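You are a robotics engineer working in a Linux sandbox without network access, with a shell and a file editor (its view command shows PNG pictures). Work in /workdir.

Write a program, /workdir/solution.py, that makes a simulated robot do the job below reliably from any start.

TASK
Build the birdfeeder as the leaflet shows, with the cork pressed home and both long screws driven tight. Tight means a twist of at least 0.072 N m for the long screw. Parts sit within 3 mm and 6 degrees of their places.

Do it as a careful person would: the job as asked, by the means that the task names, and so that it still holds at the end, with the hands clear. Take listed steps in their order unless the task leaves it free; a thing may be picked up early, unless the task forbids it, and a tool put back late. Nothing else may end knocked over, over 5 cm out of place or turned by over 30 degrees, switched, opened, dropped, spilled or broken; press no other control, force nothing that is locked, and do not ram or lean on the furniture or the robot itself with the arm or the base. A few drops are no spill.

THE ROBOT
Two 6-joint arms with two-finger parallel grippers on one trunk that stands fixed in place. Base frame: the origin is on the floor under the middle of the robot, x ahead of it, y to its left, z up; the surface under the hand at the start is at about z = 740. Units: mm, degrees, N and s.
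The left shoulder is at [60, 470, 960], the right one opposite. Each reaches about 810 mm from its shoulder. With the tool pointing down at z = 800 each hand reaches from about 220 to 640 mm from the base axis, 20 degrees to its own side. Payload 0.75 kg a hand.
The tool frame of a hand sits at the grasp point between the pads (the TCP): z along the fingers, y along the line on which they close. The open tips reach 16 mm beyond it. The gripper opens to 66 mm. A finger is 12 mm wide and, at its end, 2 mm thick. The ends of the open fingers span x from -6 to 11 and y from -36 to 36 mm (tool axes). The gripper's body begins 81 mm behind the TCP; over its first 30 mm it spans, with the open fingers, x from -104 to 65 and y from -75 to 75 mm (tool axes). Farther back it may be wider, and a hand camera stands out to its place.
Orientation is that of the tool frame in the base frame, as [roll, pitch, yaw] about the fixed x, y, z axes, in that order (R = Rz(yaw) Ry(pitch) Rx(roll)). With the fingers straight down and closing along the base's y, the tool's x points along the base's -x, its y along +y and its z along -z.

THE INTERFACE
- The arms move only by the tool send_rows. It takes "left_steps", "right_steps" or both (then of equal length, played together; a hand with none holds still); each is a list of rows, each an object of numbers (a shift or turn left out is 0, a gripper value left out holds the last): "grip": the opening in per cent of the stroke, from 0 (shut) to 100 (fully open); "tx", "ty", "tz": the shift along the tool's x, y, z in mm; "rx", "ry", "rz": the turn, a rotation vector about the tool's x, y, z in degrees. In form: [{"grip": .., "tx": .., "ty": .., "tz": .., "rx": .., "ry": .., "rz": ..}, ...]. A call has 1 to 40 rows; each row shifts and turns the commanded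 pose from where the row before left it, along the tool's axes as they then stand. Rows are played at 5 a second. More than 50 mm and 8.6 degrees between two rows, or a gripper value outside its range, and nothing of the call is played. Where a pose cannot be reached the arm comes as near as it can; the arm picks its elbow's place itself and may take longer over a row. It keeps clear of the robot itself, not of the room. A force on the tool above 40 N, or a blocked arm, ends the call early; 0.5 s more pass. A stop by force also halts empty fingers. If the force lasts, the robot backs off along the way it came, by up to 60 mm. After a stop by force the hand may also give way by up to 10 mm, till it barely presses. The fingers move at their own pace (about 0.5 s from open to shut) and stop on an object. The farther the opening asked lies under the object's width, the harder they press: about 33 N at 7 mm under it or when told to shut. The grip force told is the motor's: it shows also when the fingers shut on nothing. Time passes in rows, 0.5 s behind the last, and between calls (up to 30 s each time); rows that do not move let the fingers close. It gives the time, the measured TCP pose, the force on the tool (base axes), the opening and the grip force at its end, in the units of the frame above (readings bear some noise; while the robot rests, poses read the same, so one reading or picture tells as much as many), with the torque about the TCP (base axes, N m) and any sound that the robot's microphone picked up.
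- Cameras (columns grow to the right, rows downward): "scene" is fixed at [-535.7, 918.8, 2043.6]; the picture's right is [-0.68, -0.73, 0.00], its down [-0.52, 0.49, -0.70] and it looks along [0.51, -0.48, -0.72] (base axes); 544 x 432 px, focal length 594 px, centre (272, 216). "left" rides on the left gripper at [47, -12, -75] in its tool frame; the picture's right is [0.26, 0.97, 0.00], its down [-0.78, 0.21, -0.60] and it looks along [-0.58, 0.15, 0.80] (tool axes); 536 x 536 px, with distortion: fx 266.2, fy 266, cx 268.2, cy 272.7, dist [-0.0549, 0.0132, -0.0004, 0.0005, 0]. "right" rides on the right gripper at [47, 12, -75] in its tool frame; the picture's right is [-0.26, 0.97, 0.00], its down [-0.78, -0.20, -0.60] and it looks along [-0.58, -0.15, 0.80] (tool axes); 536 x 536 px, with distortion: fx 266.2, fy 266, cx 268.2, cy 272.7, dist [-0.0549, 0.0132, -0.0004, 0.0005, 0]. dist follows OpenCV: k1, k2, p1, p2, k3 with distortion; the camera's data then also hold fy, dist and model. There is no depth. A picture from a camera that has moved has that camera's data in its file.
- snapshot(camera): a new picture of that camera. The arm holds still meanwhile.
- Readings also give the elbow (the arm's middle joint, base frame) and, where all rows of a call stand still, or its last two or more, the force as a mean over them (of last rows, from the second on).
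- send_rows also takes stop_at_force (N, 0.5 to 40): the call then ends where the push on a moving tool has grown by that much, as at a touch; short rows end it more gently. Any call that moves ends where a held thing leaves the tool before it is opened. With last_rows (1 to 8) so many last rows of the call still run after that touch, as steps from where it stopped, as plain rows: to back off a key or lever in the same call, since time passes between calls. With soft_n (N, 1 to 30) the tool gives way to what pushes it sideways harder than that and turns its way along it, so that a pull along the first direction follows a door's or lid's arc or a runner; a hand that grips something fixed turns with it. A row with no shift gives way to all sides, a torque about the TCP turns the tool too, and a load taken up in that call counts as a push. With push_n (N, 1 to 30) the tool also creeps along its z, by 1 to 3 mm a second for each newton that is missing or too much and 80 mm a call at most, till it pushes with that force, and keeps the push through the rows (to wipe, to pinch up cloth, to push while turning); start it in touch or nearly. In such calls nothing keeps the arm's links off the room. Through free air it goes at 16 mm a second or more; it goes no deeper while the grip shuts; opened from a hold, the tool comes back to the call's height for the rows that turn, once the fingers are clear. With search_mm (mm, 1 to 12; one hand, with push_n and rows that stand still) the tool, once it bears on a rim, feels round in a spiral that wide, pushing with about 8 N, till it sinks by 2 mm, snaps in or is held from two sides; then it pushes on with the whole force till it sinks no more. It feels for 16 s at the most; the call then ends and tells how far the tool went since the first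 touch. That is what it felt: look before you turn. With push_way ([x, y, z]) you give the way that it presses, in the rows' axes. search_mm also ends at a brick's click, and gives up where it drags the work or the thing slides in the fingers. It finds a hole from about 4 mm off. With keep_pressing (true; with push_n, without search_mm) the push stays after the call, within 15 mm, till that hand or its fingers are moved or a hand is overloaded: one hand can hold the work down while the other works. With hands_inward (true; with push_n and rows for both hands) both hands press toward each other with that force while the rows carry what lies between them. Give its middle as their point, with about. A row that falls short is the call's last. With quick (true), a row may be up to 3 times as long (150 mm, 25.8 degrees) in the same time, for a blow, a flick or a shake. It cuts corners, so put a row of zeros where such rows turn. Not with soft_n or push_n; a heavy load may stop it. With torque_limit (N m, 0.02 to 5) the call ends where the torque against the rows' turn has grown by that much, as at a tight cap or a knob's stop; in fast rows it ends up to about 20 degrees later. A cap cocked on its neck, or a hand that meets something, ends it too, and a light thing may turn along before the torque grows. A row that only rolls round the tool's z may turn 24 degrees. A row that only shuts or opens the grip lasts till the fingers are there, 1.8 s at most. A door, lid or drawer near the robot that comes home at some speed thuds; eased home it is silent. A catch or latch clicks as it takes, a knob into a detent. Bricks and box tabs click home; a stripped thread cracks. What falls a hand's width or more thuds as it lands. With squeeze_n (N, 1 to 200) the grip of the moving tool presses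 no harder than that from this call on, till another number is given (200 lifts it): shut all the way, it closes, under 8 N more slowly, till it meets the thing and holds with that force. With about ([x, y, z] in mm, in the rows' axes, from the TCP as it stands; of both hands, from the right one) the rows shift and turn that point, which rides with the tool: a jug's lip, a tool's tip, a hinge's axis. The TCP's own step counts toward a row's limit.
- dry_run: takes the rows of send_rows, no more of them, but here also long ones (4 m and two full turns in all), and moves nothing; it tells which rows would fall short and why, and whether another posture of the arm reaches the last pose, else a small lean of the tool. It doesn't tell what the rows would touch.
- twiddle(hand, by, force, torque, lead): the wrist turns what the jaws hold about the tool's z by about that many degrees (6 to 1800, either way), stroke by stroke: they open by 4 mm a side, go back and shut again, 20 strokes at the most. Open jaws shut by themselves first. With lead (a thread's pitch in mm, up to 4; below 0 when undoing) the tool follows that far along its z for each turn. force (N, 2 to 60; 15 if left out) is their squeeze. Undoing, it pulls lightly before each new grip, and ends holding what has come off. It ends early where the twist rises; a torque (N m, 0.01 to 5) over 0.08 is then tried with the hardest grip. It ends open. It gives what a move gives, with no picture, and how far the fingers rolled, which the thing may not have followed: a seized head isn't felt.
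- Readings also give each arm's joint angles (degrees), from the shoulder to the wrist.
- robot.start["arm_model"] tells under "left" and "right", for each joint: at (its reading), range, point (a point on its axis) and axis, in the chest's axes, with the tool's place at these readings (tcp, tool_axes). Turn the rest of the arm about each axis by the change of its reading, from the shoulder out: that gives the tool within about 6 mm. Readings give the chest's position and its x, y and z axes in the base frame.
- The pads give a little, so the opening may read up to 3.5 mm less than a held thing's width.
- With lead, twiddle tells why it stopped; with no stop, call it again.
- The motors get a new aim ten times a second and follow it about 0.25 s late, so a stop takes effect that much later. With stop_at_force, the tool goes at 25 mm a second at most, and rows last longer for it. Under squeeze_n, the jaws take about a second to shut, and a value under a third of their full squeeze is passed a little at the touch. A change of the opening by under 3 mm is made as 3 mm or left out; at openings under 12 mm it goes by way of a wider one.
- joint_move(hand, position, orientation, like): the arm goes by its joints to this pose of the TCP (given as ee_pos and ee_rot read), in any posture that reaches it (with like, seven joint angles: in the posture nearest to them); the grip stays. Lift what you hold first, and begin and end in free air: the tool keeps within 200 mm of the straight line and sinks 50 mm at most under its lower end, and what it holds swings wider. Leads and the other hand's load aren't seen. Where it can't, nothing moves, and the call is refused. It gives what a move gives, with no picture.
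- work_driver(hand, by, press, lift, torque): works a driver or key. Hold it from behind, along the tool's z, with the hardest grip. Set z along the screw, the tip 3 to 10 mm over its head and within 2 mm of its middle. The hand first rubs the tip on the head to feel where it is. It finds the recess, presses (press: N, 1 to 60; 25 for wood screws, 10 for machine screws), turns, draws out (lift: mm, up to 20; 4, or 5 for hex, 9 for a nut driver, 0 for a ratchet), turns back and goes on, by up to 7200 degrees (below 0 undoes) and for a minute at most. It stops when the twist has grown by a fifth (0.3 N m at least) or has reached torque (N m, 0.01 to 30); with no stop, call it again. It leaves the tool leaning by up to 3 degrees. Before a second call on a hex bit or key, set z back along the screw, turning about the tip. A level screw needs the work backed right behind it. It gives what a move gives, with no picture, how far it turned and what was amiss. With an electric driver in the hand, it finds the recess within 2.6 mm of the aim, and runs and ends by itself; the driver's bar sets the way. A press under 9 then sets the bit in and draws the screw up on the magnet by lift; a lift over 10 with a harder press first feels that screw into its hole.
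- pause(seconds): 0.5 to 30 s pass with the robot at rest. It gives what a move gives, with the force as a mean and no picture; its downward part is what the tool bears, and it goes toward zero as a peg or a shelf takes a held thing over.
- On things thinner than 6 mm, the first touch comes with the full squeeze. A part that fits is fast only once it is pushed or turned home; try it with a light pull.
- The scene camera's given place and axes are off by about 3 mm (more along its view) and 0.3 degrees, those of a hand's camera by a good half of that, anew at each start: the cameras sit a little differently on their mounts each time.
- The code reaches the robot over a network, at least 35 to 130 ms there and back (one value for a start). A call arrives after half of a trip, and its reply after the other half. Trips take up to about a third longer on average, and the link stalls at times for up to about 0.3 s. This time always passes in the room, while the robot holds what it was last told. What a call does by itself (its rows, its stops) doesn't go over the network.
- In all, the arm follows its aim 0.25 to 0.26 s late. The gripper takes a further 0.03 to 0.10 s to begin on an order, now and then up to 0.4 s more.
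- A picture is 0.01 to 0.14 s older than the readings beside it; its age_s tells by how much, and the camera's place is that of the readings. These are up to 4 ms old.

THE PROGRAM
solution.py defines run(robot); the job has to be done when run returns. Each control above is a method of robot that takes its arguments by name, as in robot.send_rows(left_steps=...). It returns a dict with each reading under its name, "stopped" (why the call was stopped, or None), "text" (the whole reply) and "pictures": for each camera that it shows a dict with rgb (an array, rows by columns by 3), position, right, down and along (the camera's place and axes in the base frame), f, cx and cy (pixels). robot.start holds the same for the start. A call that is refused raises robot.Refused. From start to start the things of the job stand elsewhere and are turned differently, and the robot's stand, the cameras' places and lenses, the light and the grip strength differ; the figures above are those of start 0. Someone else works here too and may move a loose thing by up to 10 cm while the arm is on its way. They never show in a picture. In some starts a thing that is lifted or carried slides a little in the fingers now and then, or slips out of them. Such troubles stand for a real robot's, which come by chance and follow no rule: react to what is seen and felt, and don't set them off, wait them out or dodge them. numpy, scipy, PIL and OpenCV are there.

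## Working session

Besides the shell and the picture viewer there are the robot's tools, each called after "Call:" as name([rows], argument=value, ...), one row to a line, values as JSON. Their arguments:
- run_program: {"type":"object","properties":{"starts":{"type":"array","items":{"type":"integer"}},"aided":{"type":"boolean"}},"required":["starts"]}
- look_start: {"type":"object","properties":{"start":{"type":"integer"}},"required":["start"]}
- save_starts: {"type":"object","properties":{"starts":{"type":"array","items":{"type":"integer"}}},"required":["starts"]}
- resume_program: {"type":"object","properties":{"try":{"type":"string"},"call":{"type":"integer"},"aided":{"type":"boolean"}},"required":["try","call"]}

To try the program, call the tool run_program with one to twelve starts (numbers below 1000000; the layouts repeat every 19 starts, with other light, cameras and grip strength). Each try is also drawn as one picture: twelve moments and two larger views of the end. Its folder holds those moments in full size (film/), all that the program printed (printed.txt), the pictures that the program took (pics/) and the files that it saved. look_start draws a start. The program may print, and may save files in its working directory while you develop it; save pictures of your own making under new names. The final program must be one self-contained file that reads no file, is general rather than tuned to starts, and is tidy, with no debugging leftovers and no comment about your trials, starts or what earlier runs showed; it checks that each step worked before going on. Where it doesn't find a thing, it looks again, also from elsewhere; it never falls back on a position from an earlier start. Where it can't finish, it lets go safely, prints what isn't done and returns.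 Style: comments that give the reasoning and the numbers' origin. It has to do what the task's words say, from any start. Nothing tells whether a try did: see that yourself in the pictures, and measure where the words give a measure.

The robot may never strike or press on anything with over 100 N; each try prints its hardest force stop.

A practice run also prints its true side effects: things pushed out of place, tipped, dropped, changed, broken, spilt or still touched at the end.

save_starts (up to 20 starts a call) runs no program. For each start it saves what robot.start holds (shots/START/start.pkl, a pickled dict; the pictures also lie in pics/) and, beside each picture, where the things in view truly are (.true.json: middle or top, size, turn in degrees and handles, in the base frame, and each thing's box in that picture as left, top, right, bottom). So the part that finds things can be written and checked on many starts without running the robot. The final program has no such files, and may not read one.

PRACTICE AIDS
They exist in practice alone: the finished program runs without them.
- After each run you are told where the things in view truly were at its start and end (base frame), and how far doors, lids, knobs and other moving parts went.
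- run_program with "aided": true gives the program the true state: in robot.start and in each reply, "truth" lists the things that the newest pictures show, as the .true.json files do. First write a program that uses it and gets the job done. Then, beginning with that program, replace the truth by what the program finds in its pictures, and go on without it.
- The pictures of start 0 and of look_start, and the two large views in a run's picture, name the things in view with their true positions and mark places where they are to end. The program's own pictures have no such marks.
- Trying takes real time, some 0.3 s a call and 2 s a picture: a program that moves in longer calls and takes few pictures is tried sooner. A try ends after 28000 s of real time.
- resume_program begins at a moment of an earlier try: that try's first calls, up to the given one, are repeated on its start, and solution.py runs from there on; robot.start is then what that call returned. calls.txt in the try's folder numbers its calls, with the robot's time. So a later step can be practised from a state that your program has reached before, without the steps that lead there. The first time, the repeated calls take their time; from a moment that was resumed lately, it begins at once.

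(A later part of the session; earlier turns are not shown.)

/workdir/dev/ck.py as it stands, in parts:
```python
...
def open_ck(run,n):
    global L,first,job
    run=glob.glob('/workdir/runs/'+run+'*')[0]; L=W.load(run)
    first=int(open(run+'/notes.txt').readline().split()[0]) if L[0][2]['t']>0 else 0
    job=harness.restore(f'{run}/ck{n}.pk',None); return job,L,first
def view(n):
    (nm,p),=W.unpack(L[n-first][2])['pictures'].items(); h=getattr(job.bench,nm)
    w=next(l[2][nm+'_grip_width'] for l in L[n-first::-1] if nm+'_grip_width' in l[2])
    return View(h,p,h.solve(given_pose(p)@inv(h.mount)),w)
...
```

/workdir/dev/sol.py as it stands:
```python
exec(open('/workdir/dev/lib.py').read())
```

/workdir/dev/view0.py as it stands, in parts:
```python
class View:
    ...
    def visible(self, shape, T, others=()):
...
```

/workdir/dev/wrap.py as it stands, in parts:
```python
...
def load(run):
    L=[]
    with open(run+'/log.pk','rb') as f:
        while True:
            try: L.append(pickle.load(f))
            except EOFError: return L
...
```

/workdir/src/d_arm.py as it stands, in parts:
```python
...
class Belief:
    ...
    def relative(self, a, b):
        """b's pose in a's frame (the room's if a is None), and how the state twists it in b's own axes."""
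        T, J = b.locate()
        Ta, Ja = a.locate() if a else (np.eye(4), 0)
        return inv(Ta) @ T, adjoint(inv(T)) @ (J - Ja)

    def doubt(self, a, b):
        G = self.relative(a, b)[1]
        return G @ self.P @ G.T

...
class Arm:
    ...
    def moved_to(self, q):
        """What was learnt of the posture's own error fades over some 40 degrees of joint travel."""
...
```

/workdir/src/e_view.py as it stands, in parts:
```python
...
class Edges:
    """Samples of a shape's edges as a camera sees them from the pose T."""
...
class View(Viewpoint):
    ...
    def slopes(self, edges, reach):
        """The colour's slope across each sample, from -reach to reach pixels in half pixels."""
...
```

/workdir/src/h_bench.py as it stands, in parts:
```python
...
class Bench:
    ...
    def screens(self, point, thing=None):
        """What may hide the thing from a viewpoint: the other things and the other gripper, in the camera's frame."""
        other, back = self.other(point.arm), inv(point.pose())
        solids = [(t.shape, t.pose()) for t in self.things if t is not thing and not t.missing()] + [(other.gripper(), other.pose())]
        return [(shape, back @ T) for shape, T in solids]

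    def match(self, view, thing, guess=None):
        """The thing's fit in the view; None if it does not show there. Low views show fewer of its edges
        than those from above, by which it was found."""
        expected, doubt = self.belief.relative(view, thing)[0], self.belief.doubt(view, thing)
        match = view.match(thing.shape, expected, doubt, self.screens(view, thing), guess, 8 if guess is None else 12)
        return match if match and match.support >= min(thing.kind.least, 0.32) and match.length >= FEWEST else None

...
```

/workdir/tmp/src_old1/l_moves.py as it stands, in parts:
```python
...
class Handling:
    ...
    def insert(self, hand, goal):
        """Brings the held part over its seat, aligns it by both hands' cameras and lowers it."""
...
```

View /workdir/tmp/a.png

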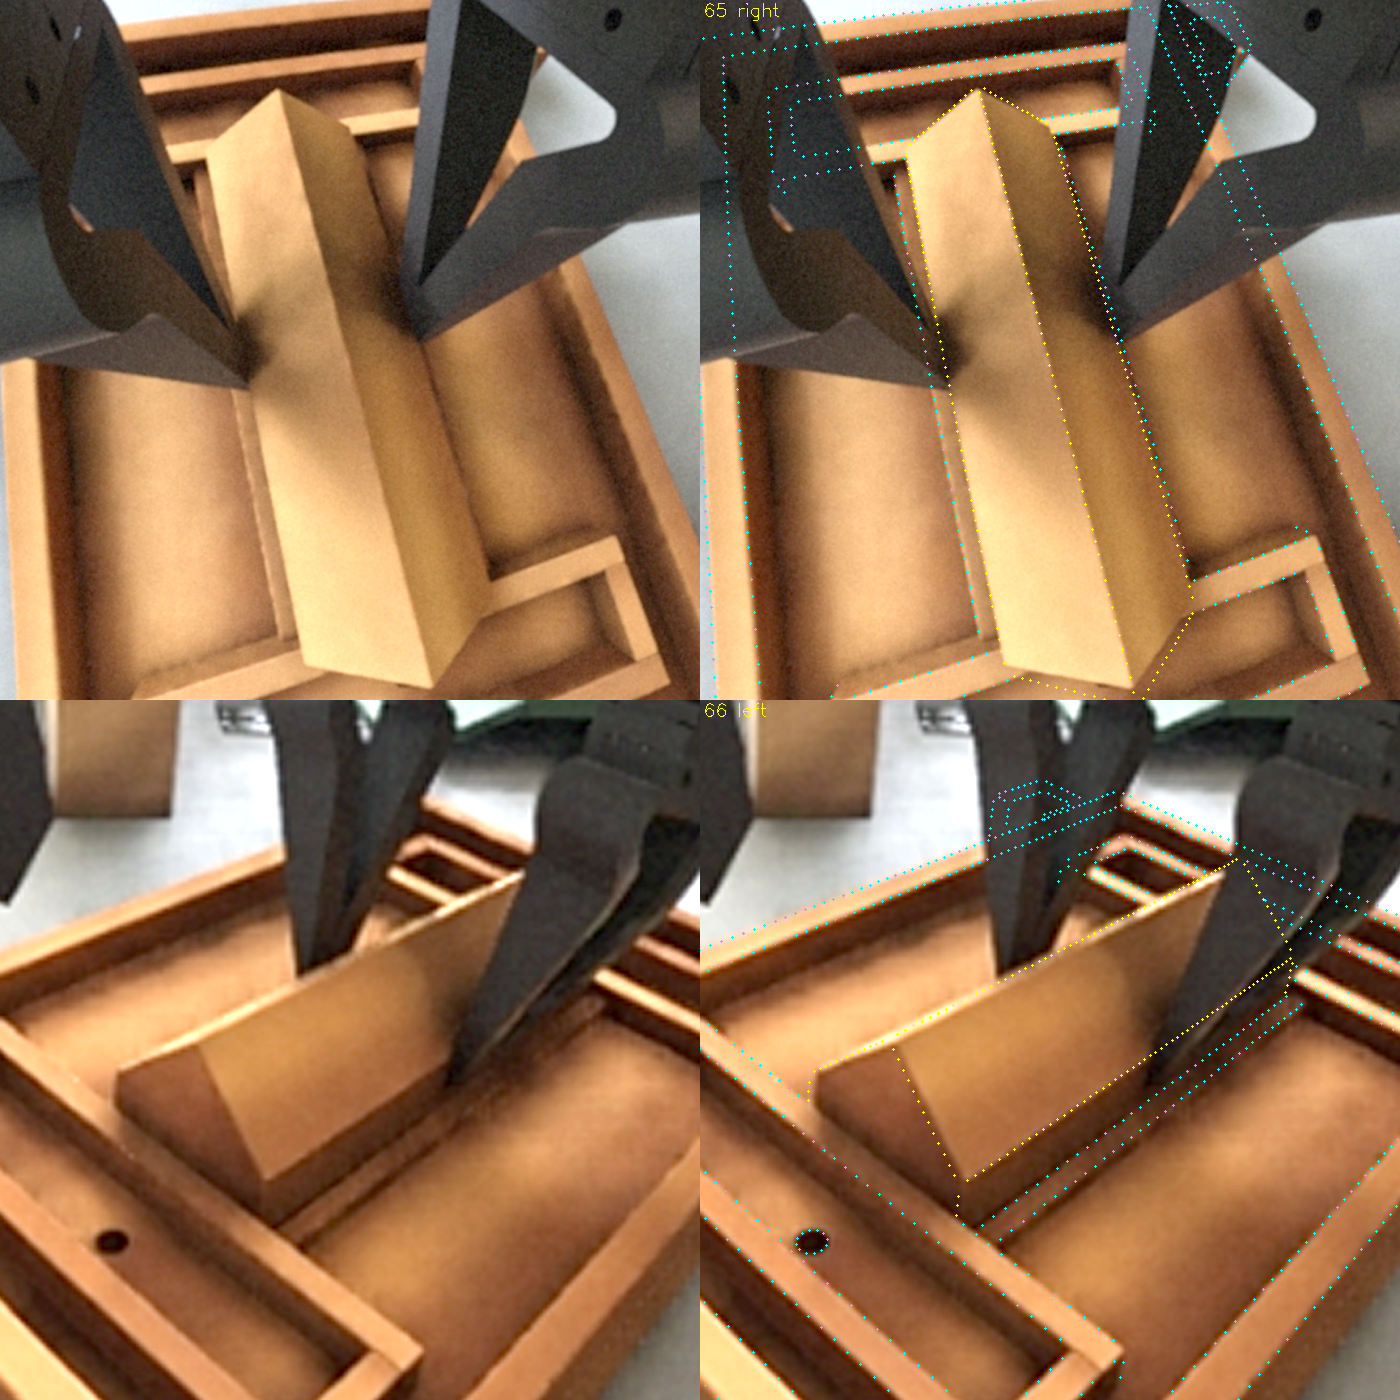

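```bash
cd /workdir && cat > tmp/a.py <<'E'
import sys; sys.path.insert(0,'dev')
import wrap as W
L=W.load('runs/043_start140')
for t in L[0][2]['truth']: print(t['name'],t.get('size'))
E
python tmp/a.py; python dev/ov.py 043_start129 147,215 700 both; cat src/e_view.py
```

```text
feeder base [220.0, 215.0, 28.0]
seed wedge [118.0, 40.0, 32.0]
feeder gable [18.0, 100.0, 100.0]
clear pane [143.0, 3.0, 68.0]
feeder perch [204.0, 12.0, 12.0]
feeder gable [18.0, 100.0, 100.0]
clear pane [143.0, 3.0, 68.0]
feeder perch [204.0, 12.0, 12.0]
green feeder roof [220.0, 148.0, 42.0]
feeder hanger [176.0, 24.0, 62.0]
filler cork [34.0, 34.0, 24.0]
long screw [9.0, 9.0, 132.0]
long screw [9.0, 9.0, 132.0]
electric cross screwdriver [42.0, 42.0, 134.0]
way bar (green end pushed in: it drives in; red: o None
cross screwdriver [32.0, 28.0, 190.0]


# ----------------------------------------------------------------------------
# Pictures: a thing's pose is measured by laying its shape's edges on the picture's edges.
# ----------------------------------------------------------------------------
def given_pose(picture):
    axes = np.c_[picture['right'], picture['down'], picture['along']]
    return pose(picture['position'], Rotation.from_matrix(axes).as_matrix())


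class Lens:
    def __init__(self, picture):
        self.size = np.asarray(picture['rgb']).shape[1::-1]
        self.focal = np.array([picture['f'], picture.get('fy', picture['f'])], float)
        self.centre = np.array([picture['cx'], picture['cy']], float)
        self.dist = np.array(picture.get('dist', np.zeros(5)), float)

    def project(self, points):
        z = np.maximum(points[:, 2], 1.0)
        x, y = np.clip(points[:, 0] / z, -2, 2), np.clip(points[:, 1] / z, -2, 2)
        k1, k2, p1, p2, k3 = self.dist
        r2 = x * x + y * y
        gain = 1 + r2 * (k1 + r2 * (k2 + r2 * k3))
        return np.stack([x * gain + 2 * p1 * x * y + p2 * (r2 + 2 * x * x),
                         y * gain + 2 * p2 * x * y + p1 * (r2 + 2 * y * y)], 1) * self.focal + self.centre

    def rays(self, pixels):
        matrix = np.array([[self.focal[0], 0, self.centre[0]], [0, self.focal[1], self.centre[1]], [0, 0, 1]])
        return np.c_[cv2.undistortPoints(np.asarray(pixels, float)[:, None], matrix, self.dist)[:, 0], np.ones(len(pixels))]


class Edges:
    """Samples of a shape's edges as a camera sees them from the pose T."""

    def __init__(self, lens, rows, T, step):
        self.rows = rows
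        points = apply(T, rows[:, :3])
        self.pixel = lens.project(points)
        flow = np.stack([lens.project(points + 0.01 * T[:3, k]) - self.pixel for k in range(3)], 1) * 100
        along = np.einsum('nk,nkp->np', rows[:, 3:6], flow)
        self.normal = unit(along) @ np.array([[0., 1], [-1, 0]])
        across = np.einsum('nkp,np->nk', flow, self.normal)
        # Pixels across the edge for each unit of a twist in the shape's axes.
        self.J = np.c_[across, np.cross(rows[:, :3], across)]
        # Samples closer than 4 pixels share their noise.
        self.share = np.minimum(np.linalg.norm(along, axis=1) * step / 4, 1.5)
        self.zoom = np.linalg.norm(across, axis=1)

    def weights(self, trust):
        """A sample scatters by 0.6 pixels; a whole line is off by 0.15 pixels and 0.08 mm besides, and a
        round thing's outline, which its shading blurs, by twice that."""
        weight = trust * self.share / 0.6 ** 2
        line = np.unique(self.rows[:, 12], return_inverse=True)[1]
        bias = np.hypot(0.15, 0.08 * self.zoom) * (1 + (self.rows[:, 12] < 0))
        return weight / (1 + np.bincount(line, weight)[line] * bias ** 2)


class Viewpoint:
    """A hand's camera at the joint angles q, with the picture's area that its own fingers cover."""

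    def __init__(self, arm, q, width):
        self.arm, self.lens, self.q = arm, arm.lens, q
        self.blocked = np.ones(self.lens.size[::-1], np.uint8)
        self.blocked[4:-4, 4:-4] = 0
        for points in arm.fingers(width):
            # Grown by 1.2 mm for the camera's uncertain place on the hand.
            grown = np.vstack([points + s * 1.2 * axis for s in SIGNS for axis in (EX, EY, EZ)])
            self.cover(self.blocked, apply(inv(arm.camera_on_hand()), grown))

    def cover(self, mask, points):
        """Marks the outline of a convex body, given by points in the camera's frame, with a rim of 2 pixels."""
        outline = cv2.convexHull((points[:, :2] / np.maximum(points[:, 2:], 3)).astype(np.float32))[:, 0]
        outline = np.linspace(outline, np.roll(outline, -1, 0), 5, endpoint=False, axis=1).reshape(-1, 2)
        outline = np.rint(self.lens.project(np.c_[outline, np.ones(len(outline))] * 10)).astype(np.int32)
        cv2.fillPoly(mask, [outline], 1)
        cv2.polylines(mask, [outline], True, 1, 5)

    def pose(self):
        return self.arm.pose(self.q) @ self.arm.camera_on_hand()

    def locate(self):
        T, J = self.arm.locate(self.q)
        T = T @ self.arm.camera_on_hand()
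        J[:, self.arm.block.start + 18:self.arm.block.start + 24] += adjoint(T)
        return T, J

    def shows(self, points):
        """Which points, in the camera's frame, fall on the free part of the picture."""
        u, v = np.clip(np.rint(self.lens.project(points)).astype(int), 0, np.array(self.lens.size) - 1).T
        return (points[:, 2] > 10) & (self.blocked[v, u] == 0)

    def visible(self, shape, T, screens=(), stride=1):
        """The edge samples in sight; screens are other shapes with their poses in the camera's frame."""
        eye = inv(T)[:3, 3]
        rows = shape.edges(eye)[::stride]
        rows = rows[self.shows(apply(T, rows[:, :3]))]
        lifted = rows[:, :3] + 0.4 * unit(eye - rows[:, :3]) + 0.2 * (rows[:, 6:9] + rows[:, 9:12])
        for other, To, margin in [(shape, T, -0.15)] + [(other, To, 0.3) for other, To in screens]:
            if len(rows):
                back = inv(To)
                keep = ~other.hides(back[:3, 3], apply(back @ T, lifted), margin)
                rows, lifted = rows[keep], lifted[keep]
        return rows


class Match:
    """A fitted pose in the camera's frame. weight and pull: the normal equations of the edges alone.
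    support: the share of the expected edges that the picture shows there. length: those, in pixels."""

    def __init__(self, T, weight, pull, support, length):
        self.T, self.weight, self.pull, self.support, self.length = T, weight, pull, support, length


class View(Viewpoint):
    def __init__(self, arm, picture, q, width):
        super().__init__(arm, q, width)
        self.image = cv2.GaussianBlur(np.asarray(picture['rgb'], np.float32), (0, 0), 0.6)
        # Most of a picture is plain, so its median slope is the camera's grain.
        slope = np.linalg.norm(self.image[::4, 2::4] - self.image[::4, :-2:4][:, :self.image[:, 2::4].shape[1]], axis=2) / 2
        self.grain = float(np.median(slope[self.blocked[::4, 2::4] == 0]))

    def colours(self):
        """How well each pixel fits each colour class, from 0 to 255. The log ratios of red to green and of
        green to blue do not depend on the light; the grey of table and wall gives the camera's cast."""
        log = np.log(self.image + 6)
        u, v = log[..., 0] - log[..., 1], log[..., 1] - log[..., 2]
        grey = (np.abs(u - 0.04) < 0.15) & (np.abs(v - 0.09) < 0.15) & (self.image[..., 1] > 50) & (self.blocked == 0)
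        u, v = (u - np.median(u[grey]), v - np.median(v[grey])) if grey.sum() > 2000 else (u - 0.04, v - 0.09)

        def ramp(value, none, full):
            return np.clip((value - none) / (full - none), 0, 1)

        fits = {'wood': ramp(u, 0.22, 0.34) * ramp(v - u, -0.3, -0.1) * ramp(v - u, 0.35, 0.22),
                'pale': ramp(v, 0.08, 0.2) * ramp(u, 0, 0.08) * ramp(u, 0.4, 0.3) * ramp(v - u, 0.4, 0.25),
                'green': ramp(u, -0.06, -0.16) * ramp(v, 0, 0.1), 'red': ramp(u - v, 0.3, 0.6),
                'grey': ramp(np.hypot(u, v), 0.26, 0.12)}
        return {name: np.uint8(255 * fit) for name, fit in fits.items()}

    def edgels(self):
        """The picture's edge pixels: the row and column of each, its ray, that of the next along its edge, and its clearness."""
        gx, gy = (cv2.Sobel(self.image, cv2.CV_32F, dx, 1 - dx, scale=1 / 8) for dx in (1, 0))
        xx, xy, yy = (gx * gx).sum(2), (gx * gy).sum(2), (gy * gy).sum(2)
        slope, across = np.sqrt(xx + yy), np.arctan2(2 * xy, xx - yy) / 2
        v, u = np.nonzero((slope > 1.5 + 1.5 * self.grain) & (self.blocked == 0))
        cos, sin, here = np.cos(across[v, u]), np.sin(across[v, u]), slope[v, u]
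        du, dv = np.rint(cos).astype(int), np.rint(sin).astype(int)
        crest = (here > slope[v - dv, u - du]) & (here >= slope[v + dv, u + du])
        strength = here[crest] - 1 - 1.2 * self.grain
        return ((v[crest], u[crest]), self.lens.rays(np.c_[u, v][crest]), self.lens.rays(np.c_[u - sin, v + cos][crest]),
                strength / (strength + 6))

    def slopes(self, edges, reach):
        """The colour's slope across each sample, from -reach to reach pixels in half pixels."""
        steps = np.arange(-reach - 0.5, reach + 0.6, 0.5)
        along = edges.normal @ np.array([[0., 1], [-1, 0]])
        profile = 0
        for side in (-1.2, 0, 1.2):
            at = ((edges.pixel + side * along)[:, None] + steps[:, None] * edges.normal[:, None]).astype(np.float32)
            profile = profile + cv2.remap(self.image, at, None, cv2.INTER_CUBIC, borderMode=cv2.BORDER_REPLICATE) / 3
        return np.linalg.norm(profile[:, 2:] - profile[:, :-2], axis=2)

    def peaks(self, edges, reach):
        """The places of the slope's peaks across each sample, and how clearly each is an edge (0 to 1)."""
        slope = self.slopes(edges, reach + 0.5)
        before, here, after = slope[:, :-2], slope[:, 1:-1], slope[:, 2:]
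        strength = np.where((here > before) & (here >= after), np.maximum(here - 1 - 1.2 * self.grain, 0), 0)
        offset = 0.25 * (before - after) / np.minimum(before - 2 * here + after, -1e-6)
        return np.arange(-reach, reach + 0.1, 0.5) + np.clip(offset, -0.25, 0.25), strength / (strength + 6)

    def nearest(self, edges, tolerance):
        offset, clear = self.peaks(edges, int(2 * tolerance + 1))
        trust = clear / (1 + (offset / tolerance) ** 2) ** 2
        best = np.arange(len(trust)), trust.argmax(1)
        return offset[best], trust[best]

    def refine(self, shape, T, rows, expected, prior, tolerances):
        """Gauss-Newton steps; the prior holds what the edges leave free."""
        for tolerance in tolerances:
            edges = Edges(self.lens, rows, T, shape.step)
            offset, trust = self.nearest(edges, tolerance)
            weight = edges.weights(trust) * min(1, 0.8 / tolerance) ** 2
            H, pull = edges.J.T @ (weight[:, None] * edges.J), edges.J.T @ (weight * offset)
            step = np.linalg.solve(H + prior, pull - prior @ to_twist(inv(expected) @ T))
            T = T @ from_twist(step)
        shown = trust @ edges.share
        return Match(T, H, pull - H @ step, shown / max(edges.share.sum(), 1e-6) / self.arm.clarity, 4 * shown)

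    def match(self, shape, expected, doubt, screens=(), guess=None, search=8.0):
        """The best fit near the expected pose, whose covariance is doubt. Parallel edges make many wrong
        fits, so poses are drawn at random around the best so far, up to some `search` pixels, till that
        brings nothing better: once where the doubt spans two pixels, four times where it spans eight."""
        T = expected if guess is None else guess
        prior = np.linalg.inv(doubt + np.diag(spread(0.05, 0.02) ** 2))
        random = np.random.default_rng(0)
        best, idle, patience = -np.inf, 0, 1
        while idle < patience:
            rows = self.visible(shape, T, screens)
            if len(rows) < 8:
                return None
            few = rows[::1 + len(rows) // 250]
            edges = Edges(self.lens, few, T, shape.step * len(rows) / len(few))
            moves = edges.J.T @ edges.J / len(few)
            scatter = np.linalg.inv(prior / 4 + moves / search ** 2)
            wide = math.sqrt(np.trace(moves @ scatter))
            starts = [T] + (self.draw(edges, T, scatter, moves, wide, random) if wide > 1.5 else [])
            fits = [self.refine(shape, start, few, expected, prior, (2, 1.3, 0.8)) for start in starts]
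            errors = [to_twist(inv(expected) @ fit.T) for fit in fits]
            # One standard deviation against the prior counts as much as a pixel and a half of edge.
            merit = [fit.length * len(rows) / len(few) - 1.5 * e @ prior @ e for fit, e in zip(fits, errors)]
            idle = 0 if max(merit) > best + 0.03 * abs(max(merit)) + 1 else idle + 1
            best, T, patience = max(best, *merit), fits[int(np.argmax(merit))].T, min(int(wide / 4), 4)
        rows = self.visible(shape, T, screens)
        return self.refine(shape, T, rows, expected, prior, (1, 0.7, 0.7)) if len(rows) >= 8 else None

    def draw(self, edges, T, scatter, moves, wide, random):
        """Up to four distinct poses that lay the samples on edges, each draw narrower than the one before."""
        reach = int(2 * wide + 3)
        clear = self.peaks(edges, reach)[1].astype(np.float32)
        twists = random.standard_normal((2000, 6)) @ np.linalg.cholesky(scatter).T * random.uniform(0.2, 1, (2000, 1))
        for blur, count in ((max(wide / 8, 1), 16), (max(wide / 16, 0.8), 10), (0.7, 4)):
            table = cv2.GaussianBlur(cv2.dilate(clear, np.ones((1, 1 + 2 * int(2 * blur)))), (0, 1), 2 * blur)
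            place = np.clip(np.rint(2 * (twists @ edges.J.T + reach)).astype(int), 0, table.shape[1] - 1)
            twists, best = twists[np.argsort(-(table[np.arange(len(table)), place] @ edges.share))], []
            while len(best) < count and len(twists):
                best.append(twists[0])
                twists = twists[(((twists - best[-1]) @ moves) * (twists - best[-1])).sum(1) > (1.5 * blur) ** 2]
            narrow = np.linalg.cholesky(np.linalg.inv(np.linalg.inv(scatter) + moves / blur ** 2))
            twists = np.repeat(best, 100, 0) + random.standard_normal((100 * len(best), 6)) @ narrow.T * 0.7
        return [T @ from_twist(twist) for twist in best]
```

View /workdir/tmp/a.png

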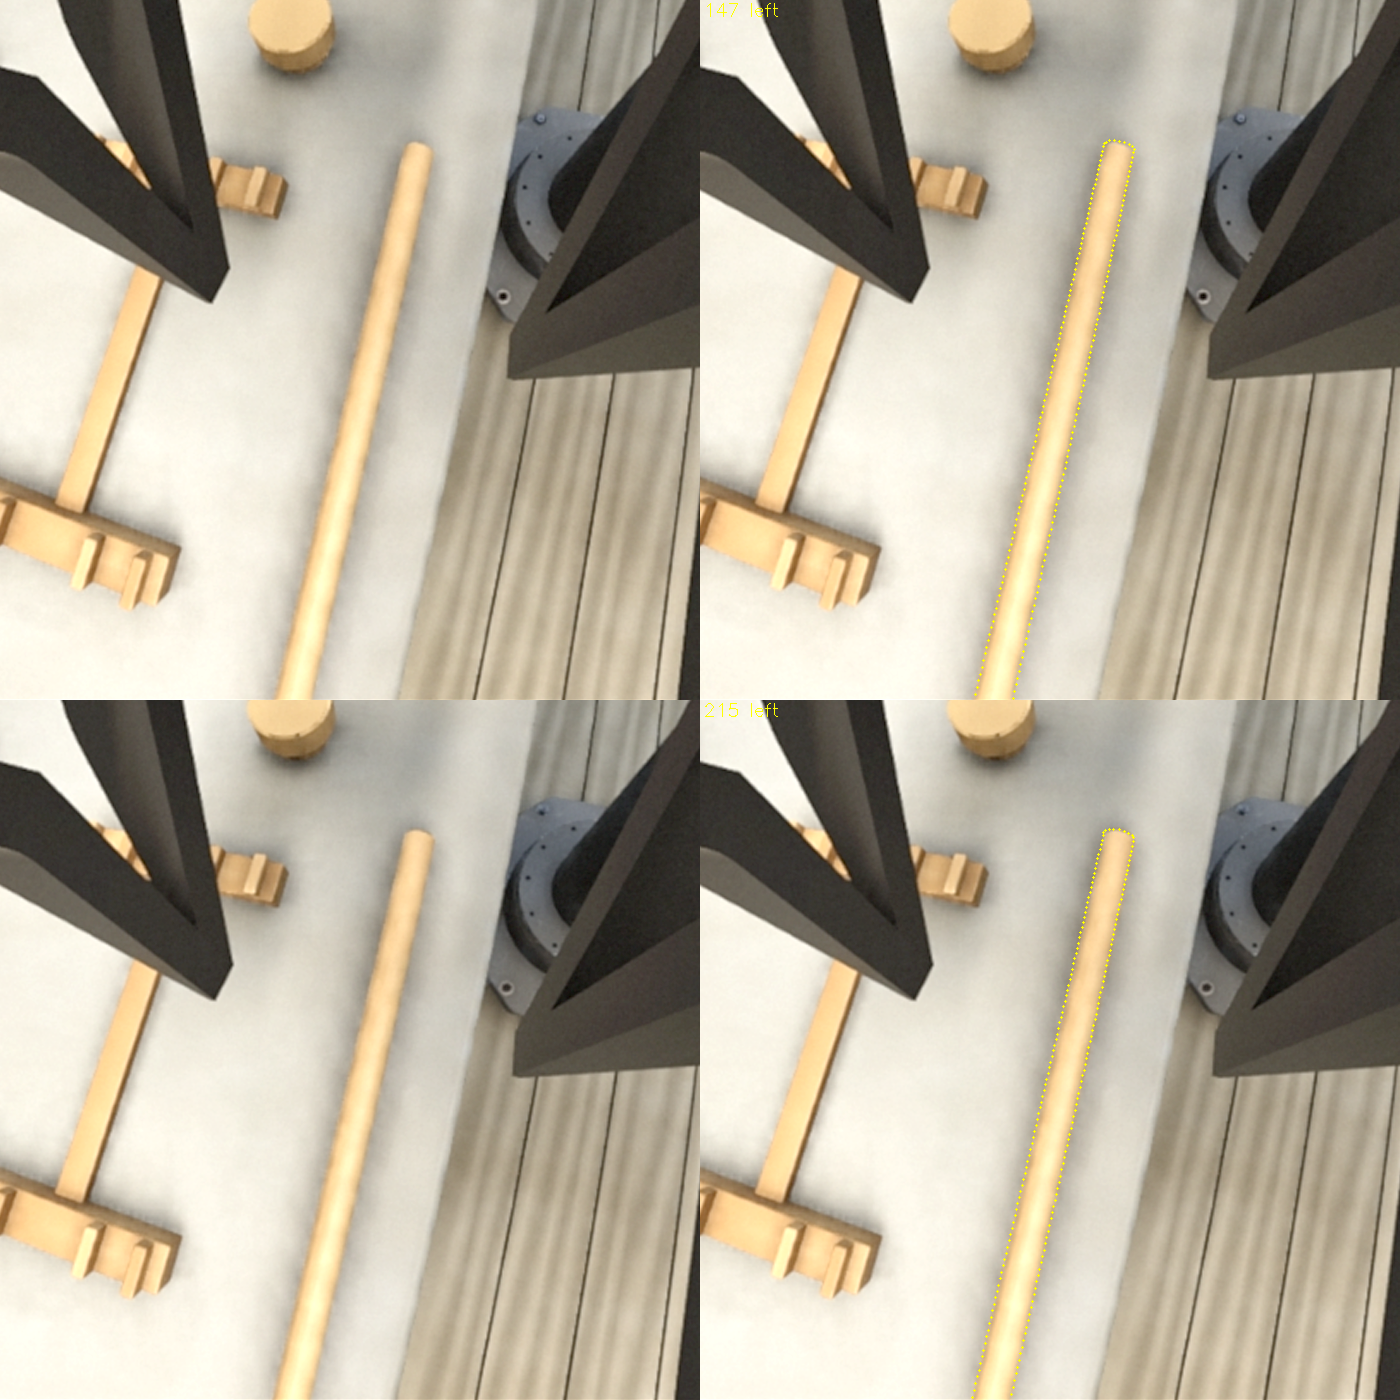

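```bash
cd /workdir && cat > tmp/a.py <<'E'
exec(open('dev/ck.py').read())
job,L,first=open_ck('043_start129',145)
p=[t for t in job.bench.of(PERCH) if t.seat is None][0]
print([h.clarity for h in job.bench.hands])
for n in (147,215):
    v=view(n); job.bench.left.moved_to(v.q)
    E,D=job.belief.relative(v,p)[0],job.belief.doubt(v,p)
    m=v.match(p.shape,E,D,job.bench.screens(v,p)); print(m.support,m.length,v.grain,tw(inv(E)@m.T))
    rows=v.visible(p.shape,m.T); e=Edges(v.lens,rows,m.T,2)
    for ln in np.unique(rows[:,12]):
        k=rows[:,12]==ln
        if k.sum()>20:
            print(ln,k.sum(),e.zoom[k].mean(),e.normal[k].mean(0).round(1)); print(v.slopes(e,4)[k].mean(0).round(1))
E
python tmp/a.py; grep -h "see . perch" runs/04[23]*/notes.txt | awk '{print ($6=="MOVED"?$9:$6)}' | sort -n | head -20 | tr '\n' ' '
```

```text
[1.0, np.float64(0.8810695798333874)]
0.2123438363950993 144.158044963616 1.388641595840454 [ 0.24 -0.53 -0.03 -0.    0.   -0.63]
-2.0 97 1.6604275386146266 [1.  0.2]
[12.4 12.8 12.9 12.9 13.  13.1 13.1 12.5 11.3  9.4  7.   5.1  4.2  4.   4.1  4.2  4.4]
-1.0 95 1.6747732270647104 [1.  0.2]
[ 4.2  4.6  5.3  6.2  7.1  8.4 10.1 12.3 14.2 15.4 15.4 14.6 13.3 12.1 11.2 10.5  9.9]
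0.21984922089367556 150.40991648039633 1.4422341585159302 [ 1.22 -0.68 -0.06 -0.    0.   -0.51]
-2.0 98 1.6571848963766447 [1.  0.2]
[13.5 14.3 14.1 13.5 13.4 13.9 14.5 14.5 13.2 10.4  7.3  5.1  4.2  4.1  4.2  4.4  4.7]
-1.0 96 1.6690305255720521 [1.  0.2]
[ 4.6  4.8  5.3  6.2  7.4  8.7 10.2 12.2 14.6 16.3 16.6 15.7 14.2 12.9 12.  11.3 10.6]
0 0 0 0 0 0 0 0 0 146 160 163 164 181 182 190 191 193 201 201 
```

```bash
cd /workdir && cat > tmp/a.py <<'E'
import sys,glob,re; sys.path.insert(0,'dev')
import wrap as W, numpy as np
for run in sorted(glob.glob('runs/04[123]_*')):
    N=open(run+'/notes.txt').read().split('\n'); out=[]; cur=None
    for l in N:
        if '===== driving' in l: cur=[]; out.append(cur)
        m=re.match(r'\s*(\d+)\s+\d+ drive (\d) \S+ \[.*?\] \[.*?\] (\S+)',l)
        if m and cur is not None: cur.append((int(m[1]),int(m[2]),float(m[3])))
    if any(c and c[-1][1]>0 for c in out) or len(out)>2: print(run,' | '.join('%d:'%c[0][0]+' '.join(('s' if d[1] else '')+'%.1f'%d[2] for d in c) for c in out if c))
E
python tmp/a.py; python - <<'E'
import sys; sys.path.insert(0,'/workdir/dev')
import wrap as W
L=W.load('/workdir/runs/043_start130')
print([t for t in L[520][2]['truth'] if 'long screw' in t['name']][0])
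E
```

```text
runs/041_start108 494:2.8 5.9 8.5 9.0 | 511:10.6 10.8 s11.1 | 529:5.2 6.9 8.5 9.8
runs/041_start112 485:8.2 9.9 11.5 12.0 | 503:1.2 1.2 s1.2 s1.5 s1.4 s1.5 | 527:3.3 5.5 6.9 7.8
runs/041_start116 565:5.9 7.8 9.3 9.8 | 578:3.5 9.0 9.5 | 601:6.9 8.5 9.5
runs/041_start117 520:5.4 7.1 9.6 9.7 | 534:2.0 2.0 s5.1 s6.9 s9.1 s9.2
runs/042_start118 526:2.4 2.3 s2.4 s2.3 s2.3 s2.3 | 542:5.4 7.3 9.2 | 555:-0.5 2.4 2.3 s2.4 s5.8 s8.3 s9.2
runs/043_start130 471:10.7 10.7 s10.7 s10.7 s10.8 s10.8 | 488:6.3 8.2 9.9 9.8 9.8 | 503:2.4 2.4 s2.5 s2.4 s2.5 s2.5 | 522:1.3 2.4 2.4 s2.3 s2.3 s2.3 s2.3 | 539:2.3 2.3 s2.3 s2.3 s2.4 s2.3 | 556:2.3 2.2 s2.5 s2.5 s2.4 s2.5 | 574:4.4 5.9 7.5 9.3 9.4
runs/043_start134 474:5.4 7.1 9.1 9.4 | 489:1.8 1.8 s1.8 s1.7 s2.0 s2.0 | 509:1.7 1.8 s2.0 s2.1 s2.1 s2.1 | 529:5.0 6.4 8.1 9.0
runs/043_start135 483:10.7 | 498:4.0 5.7 9.4 9.8 | 514:5.0 6.5 8.1 9.7
runs/043_start137 533:2.0 2.2 s2.1 s2.2 s2.3 s2.3 | 551:4.9 6.9 9.1 9.4 | 566:5.2 6.7 8.8 9.2
runs/043_start138 456:1.8 1.8 s2.0 s2.1 s1.8 s1.9 | 474:-0.9 -1.2 s7.6 s9.6 | 491:4.9 8.5 8.8 s9.7 s9.7 s9.9 s9.9 s10.0 | 512:5.5 5.4 s8.2 | 529:2.5 5.3 7.0 8.7
{'name': 'long screw', 'centre': [346.0, -85.0, 822.0], 'size': [9.0, 9.0, 132.0], 'yaw': -35.0, 'tilt': 1, 'foot_top_z': [756.0, 888.0]}
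```

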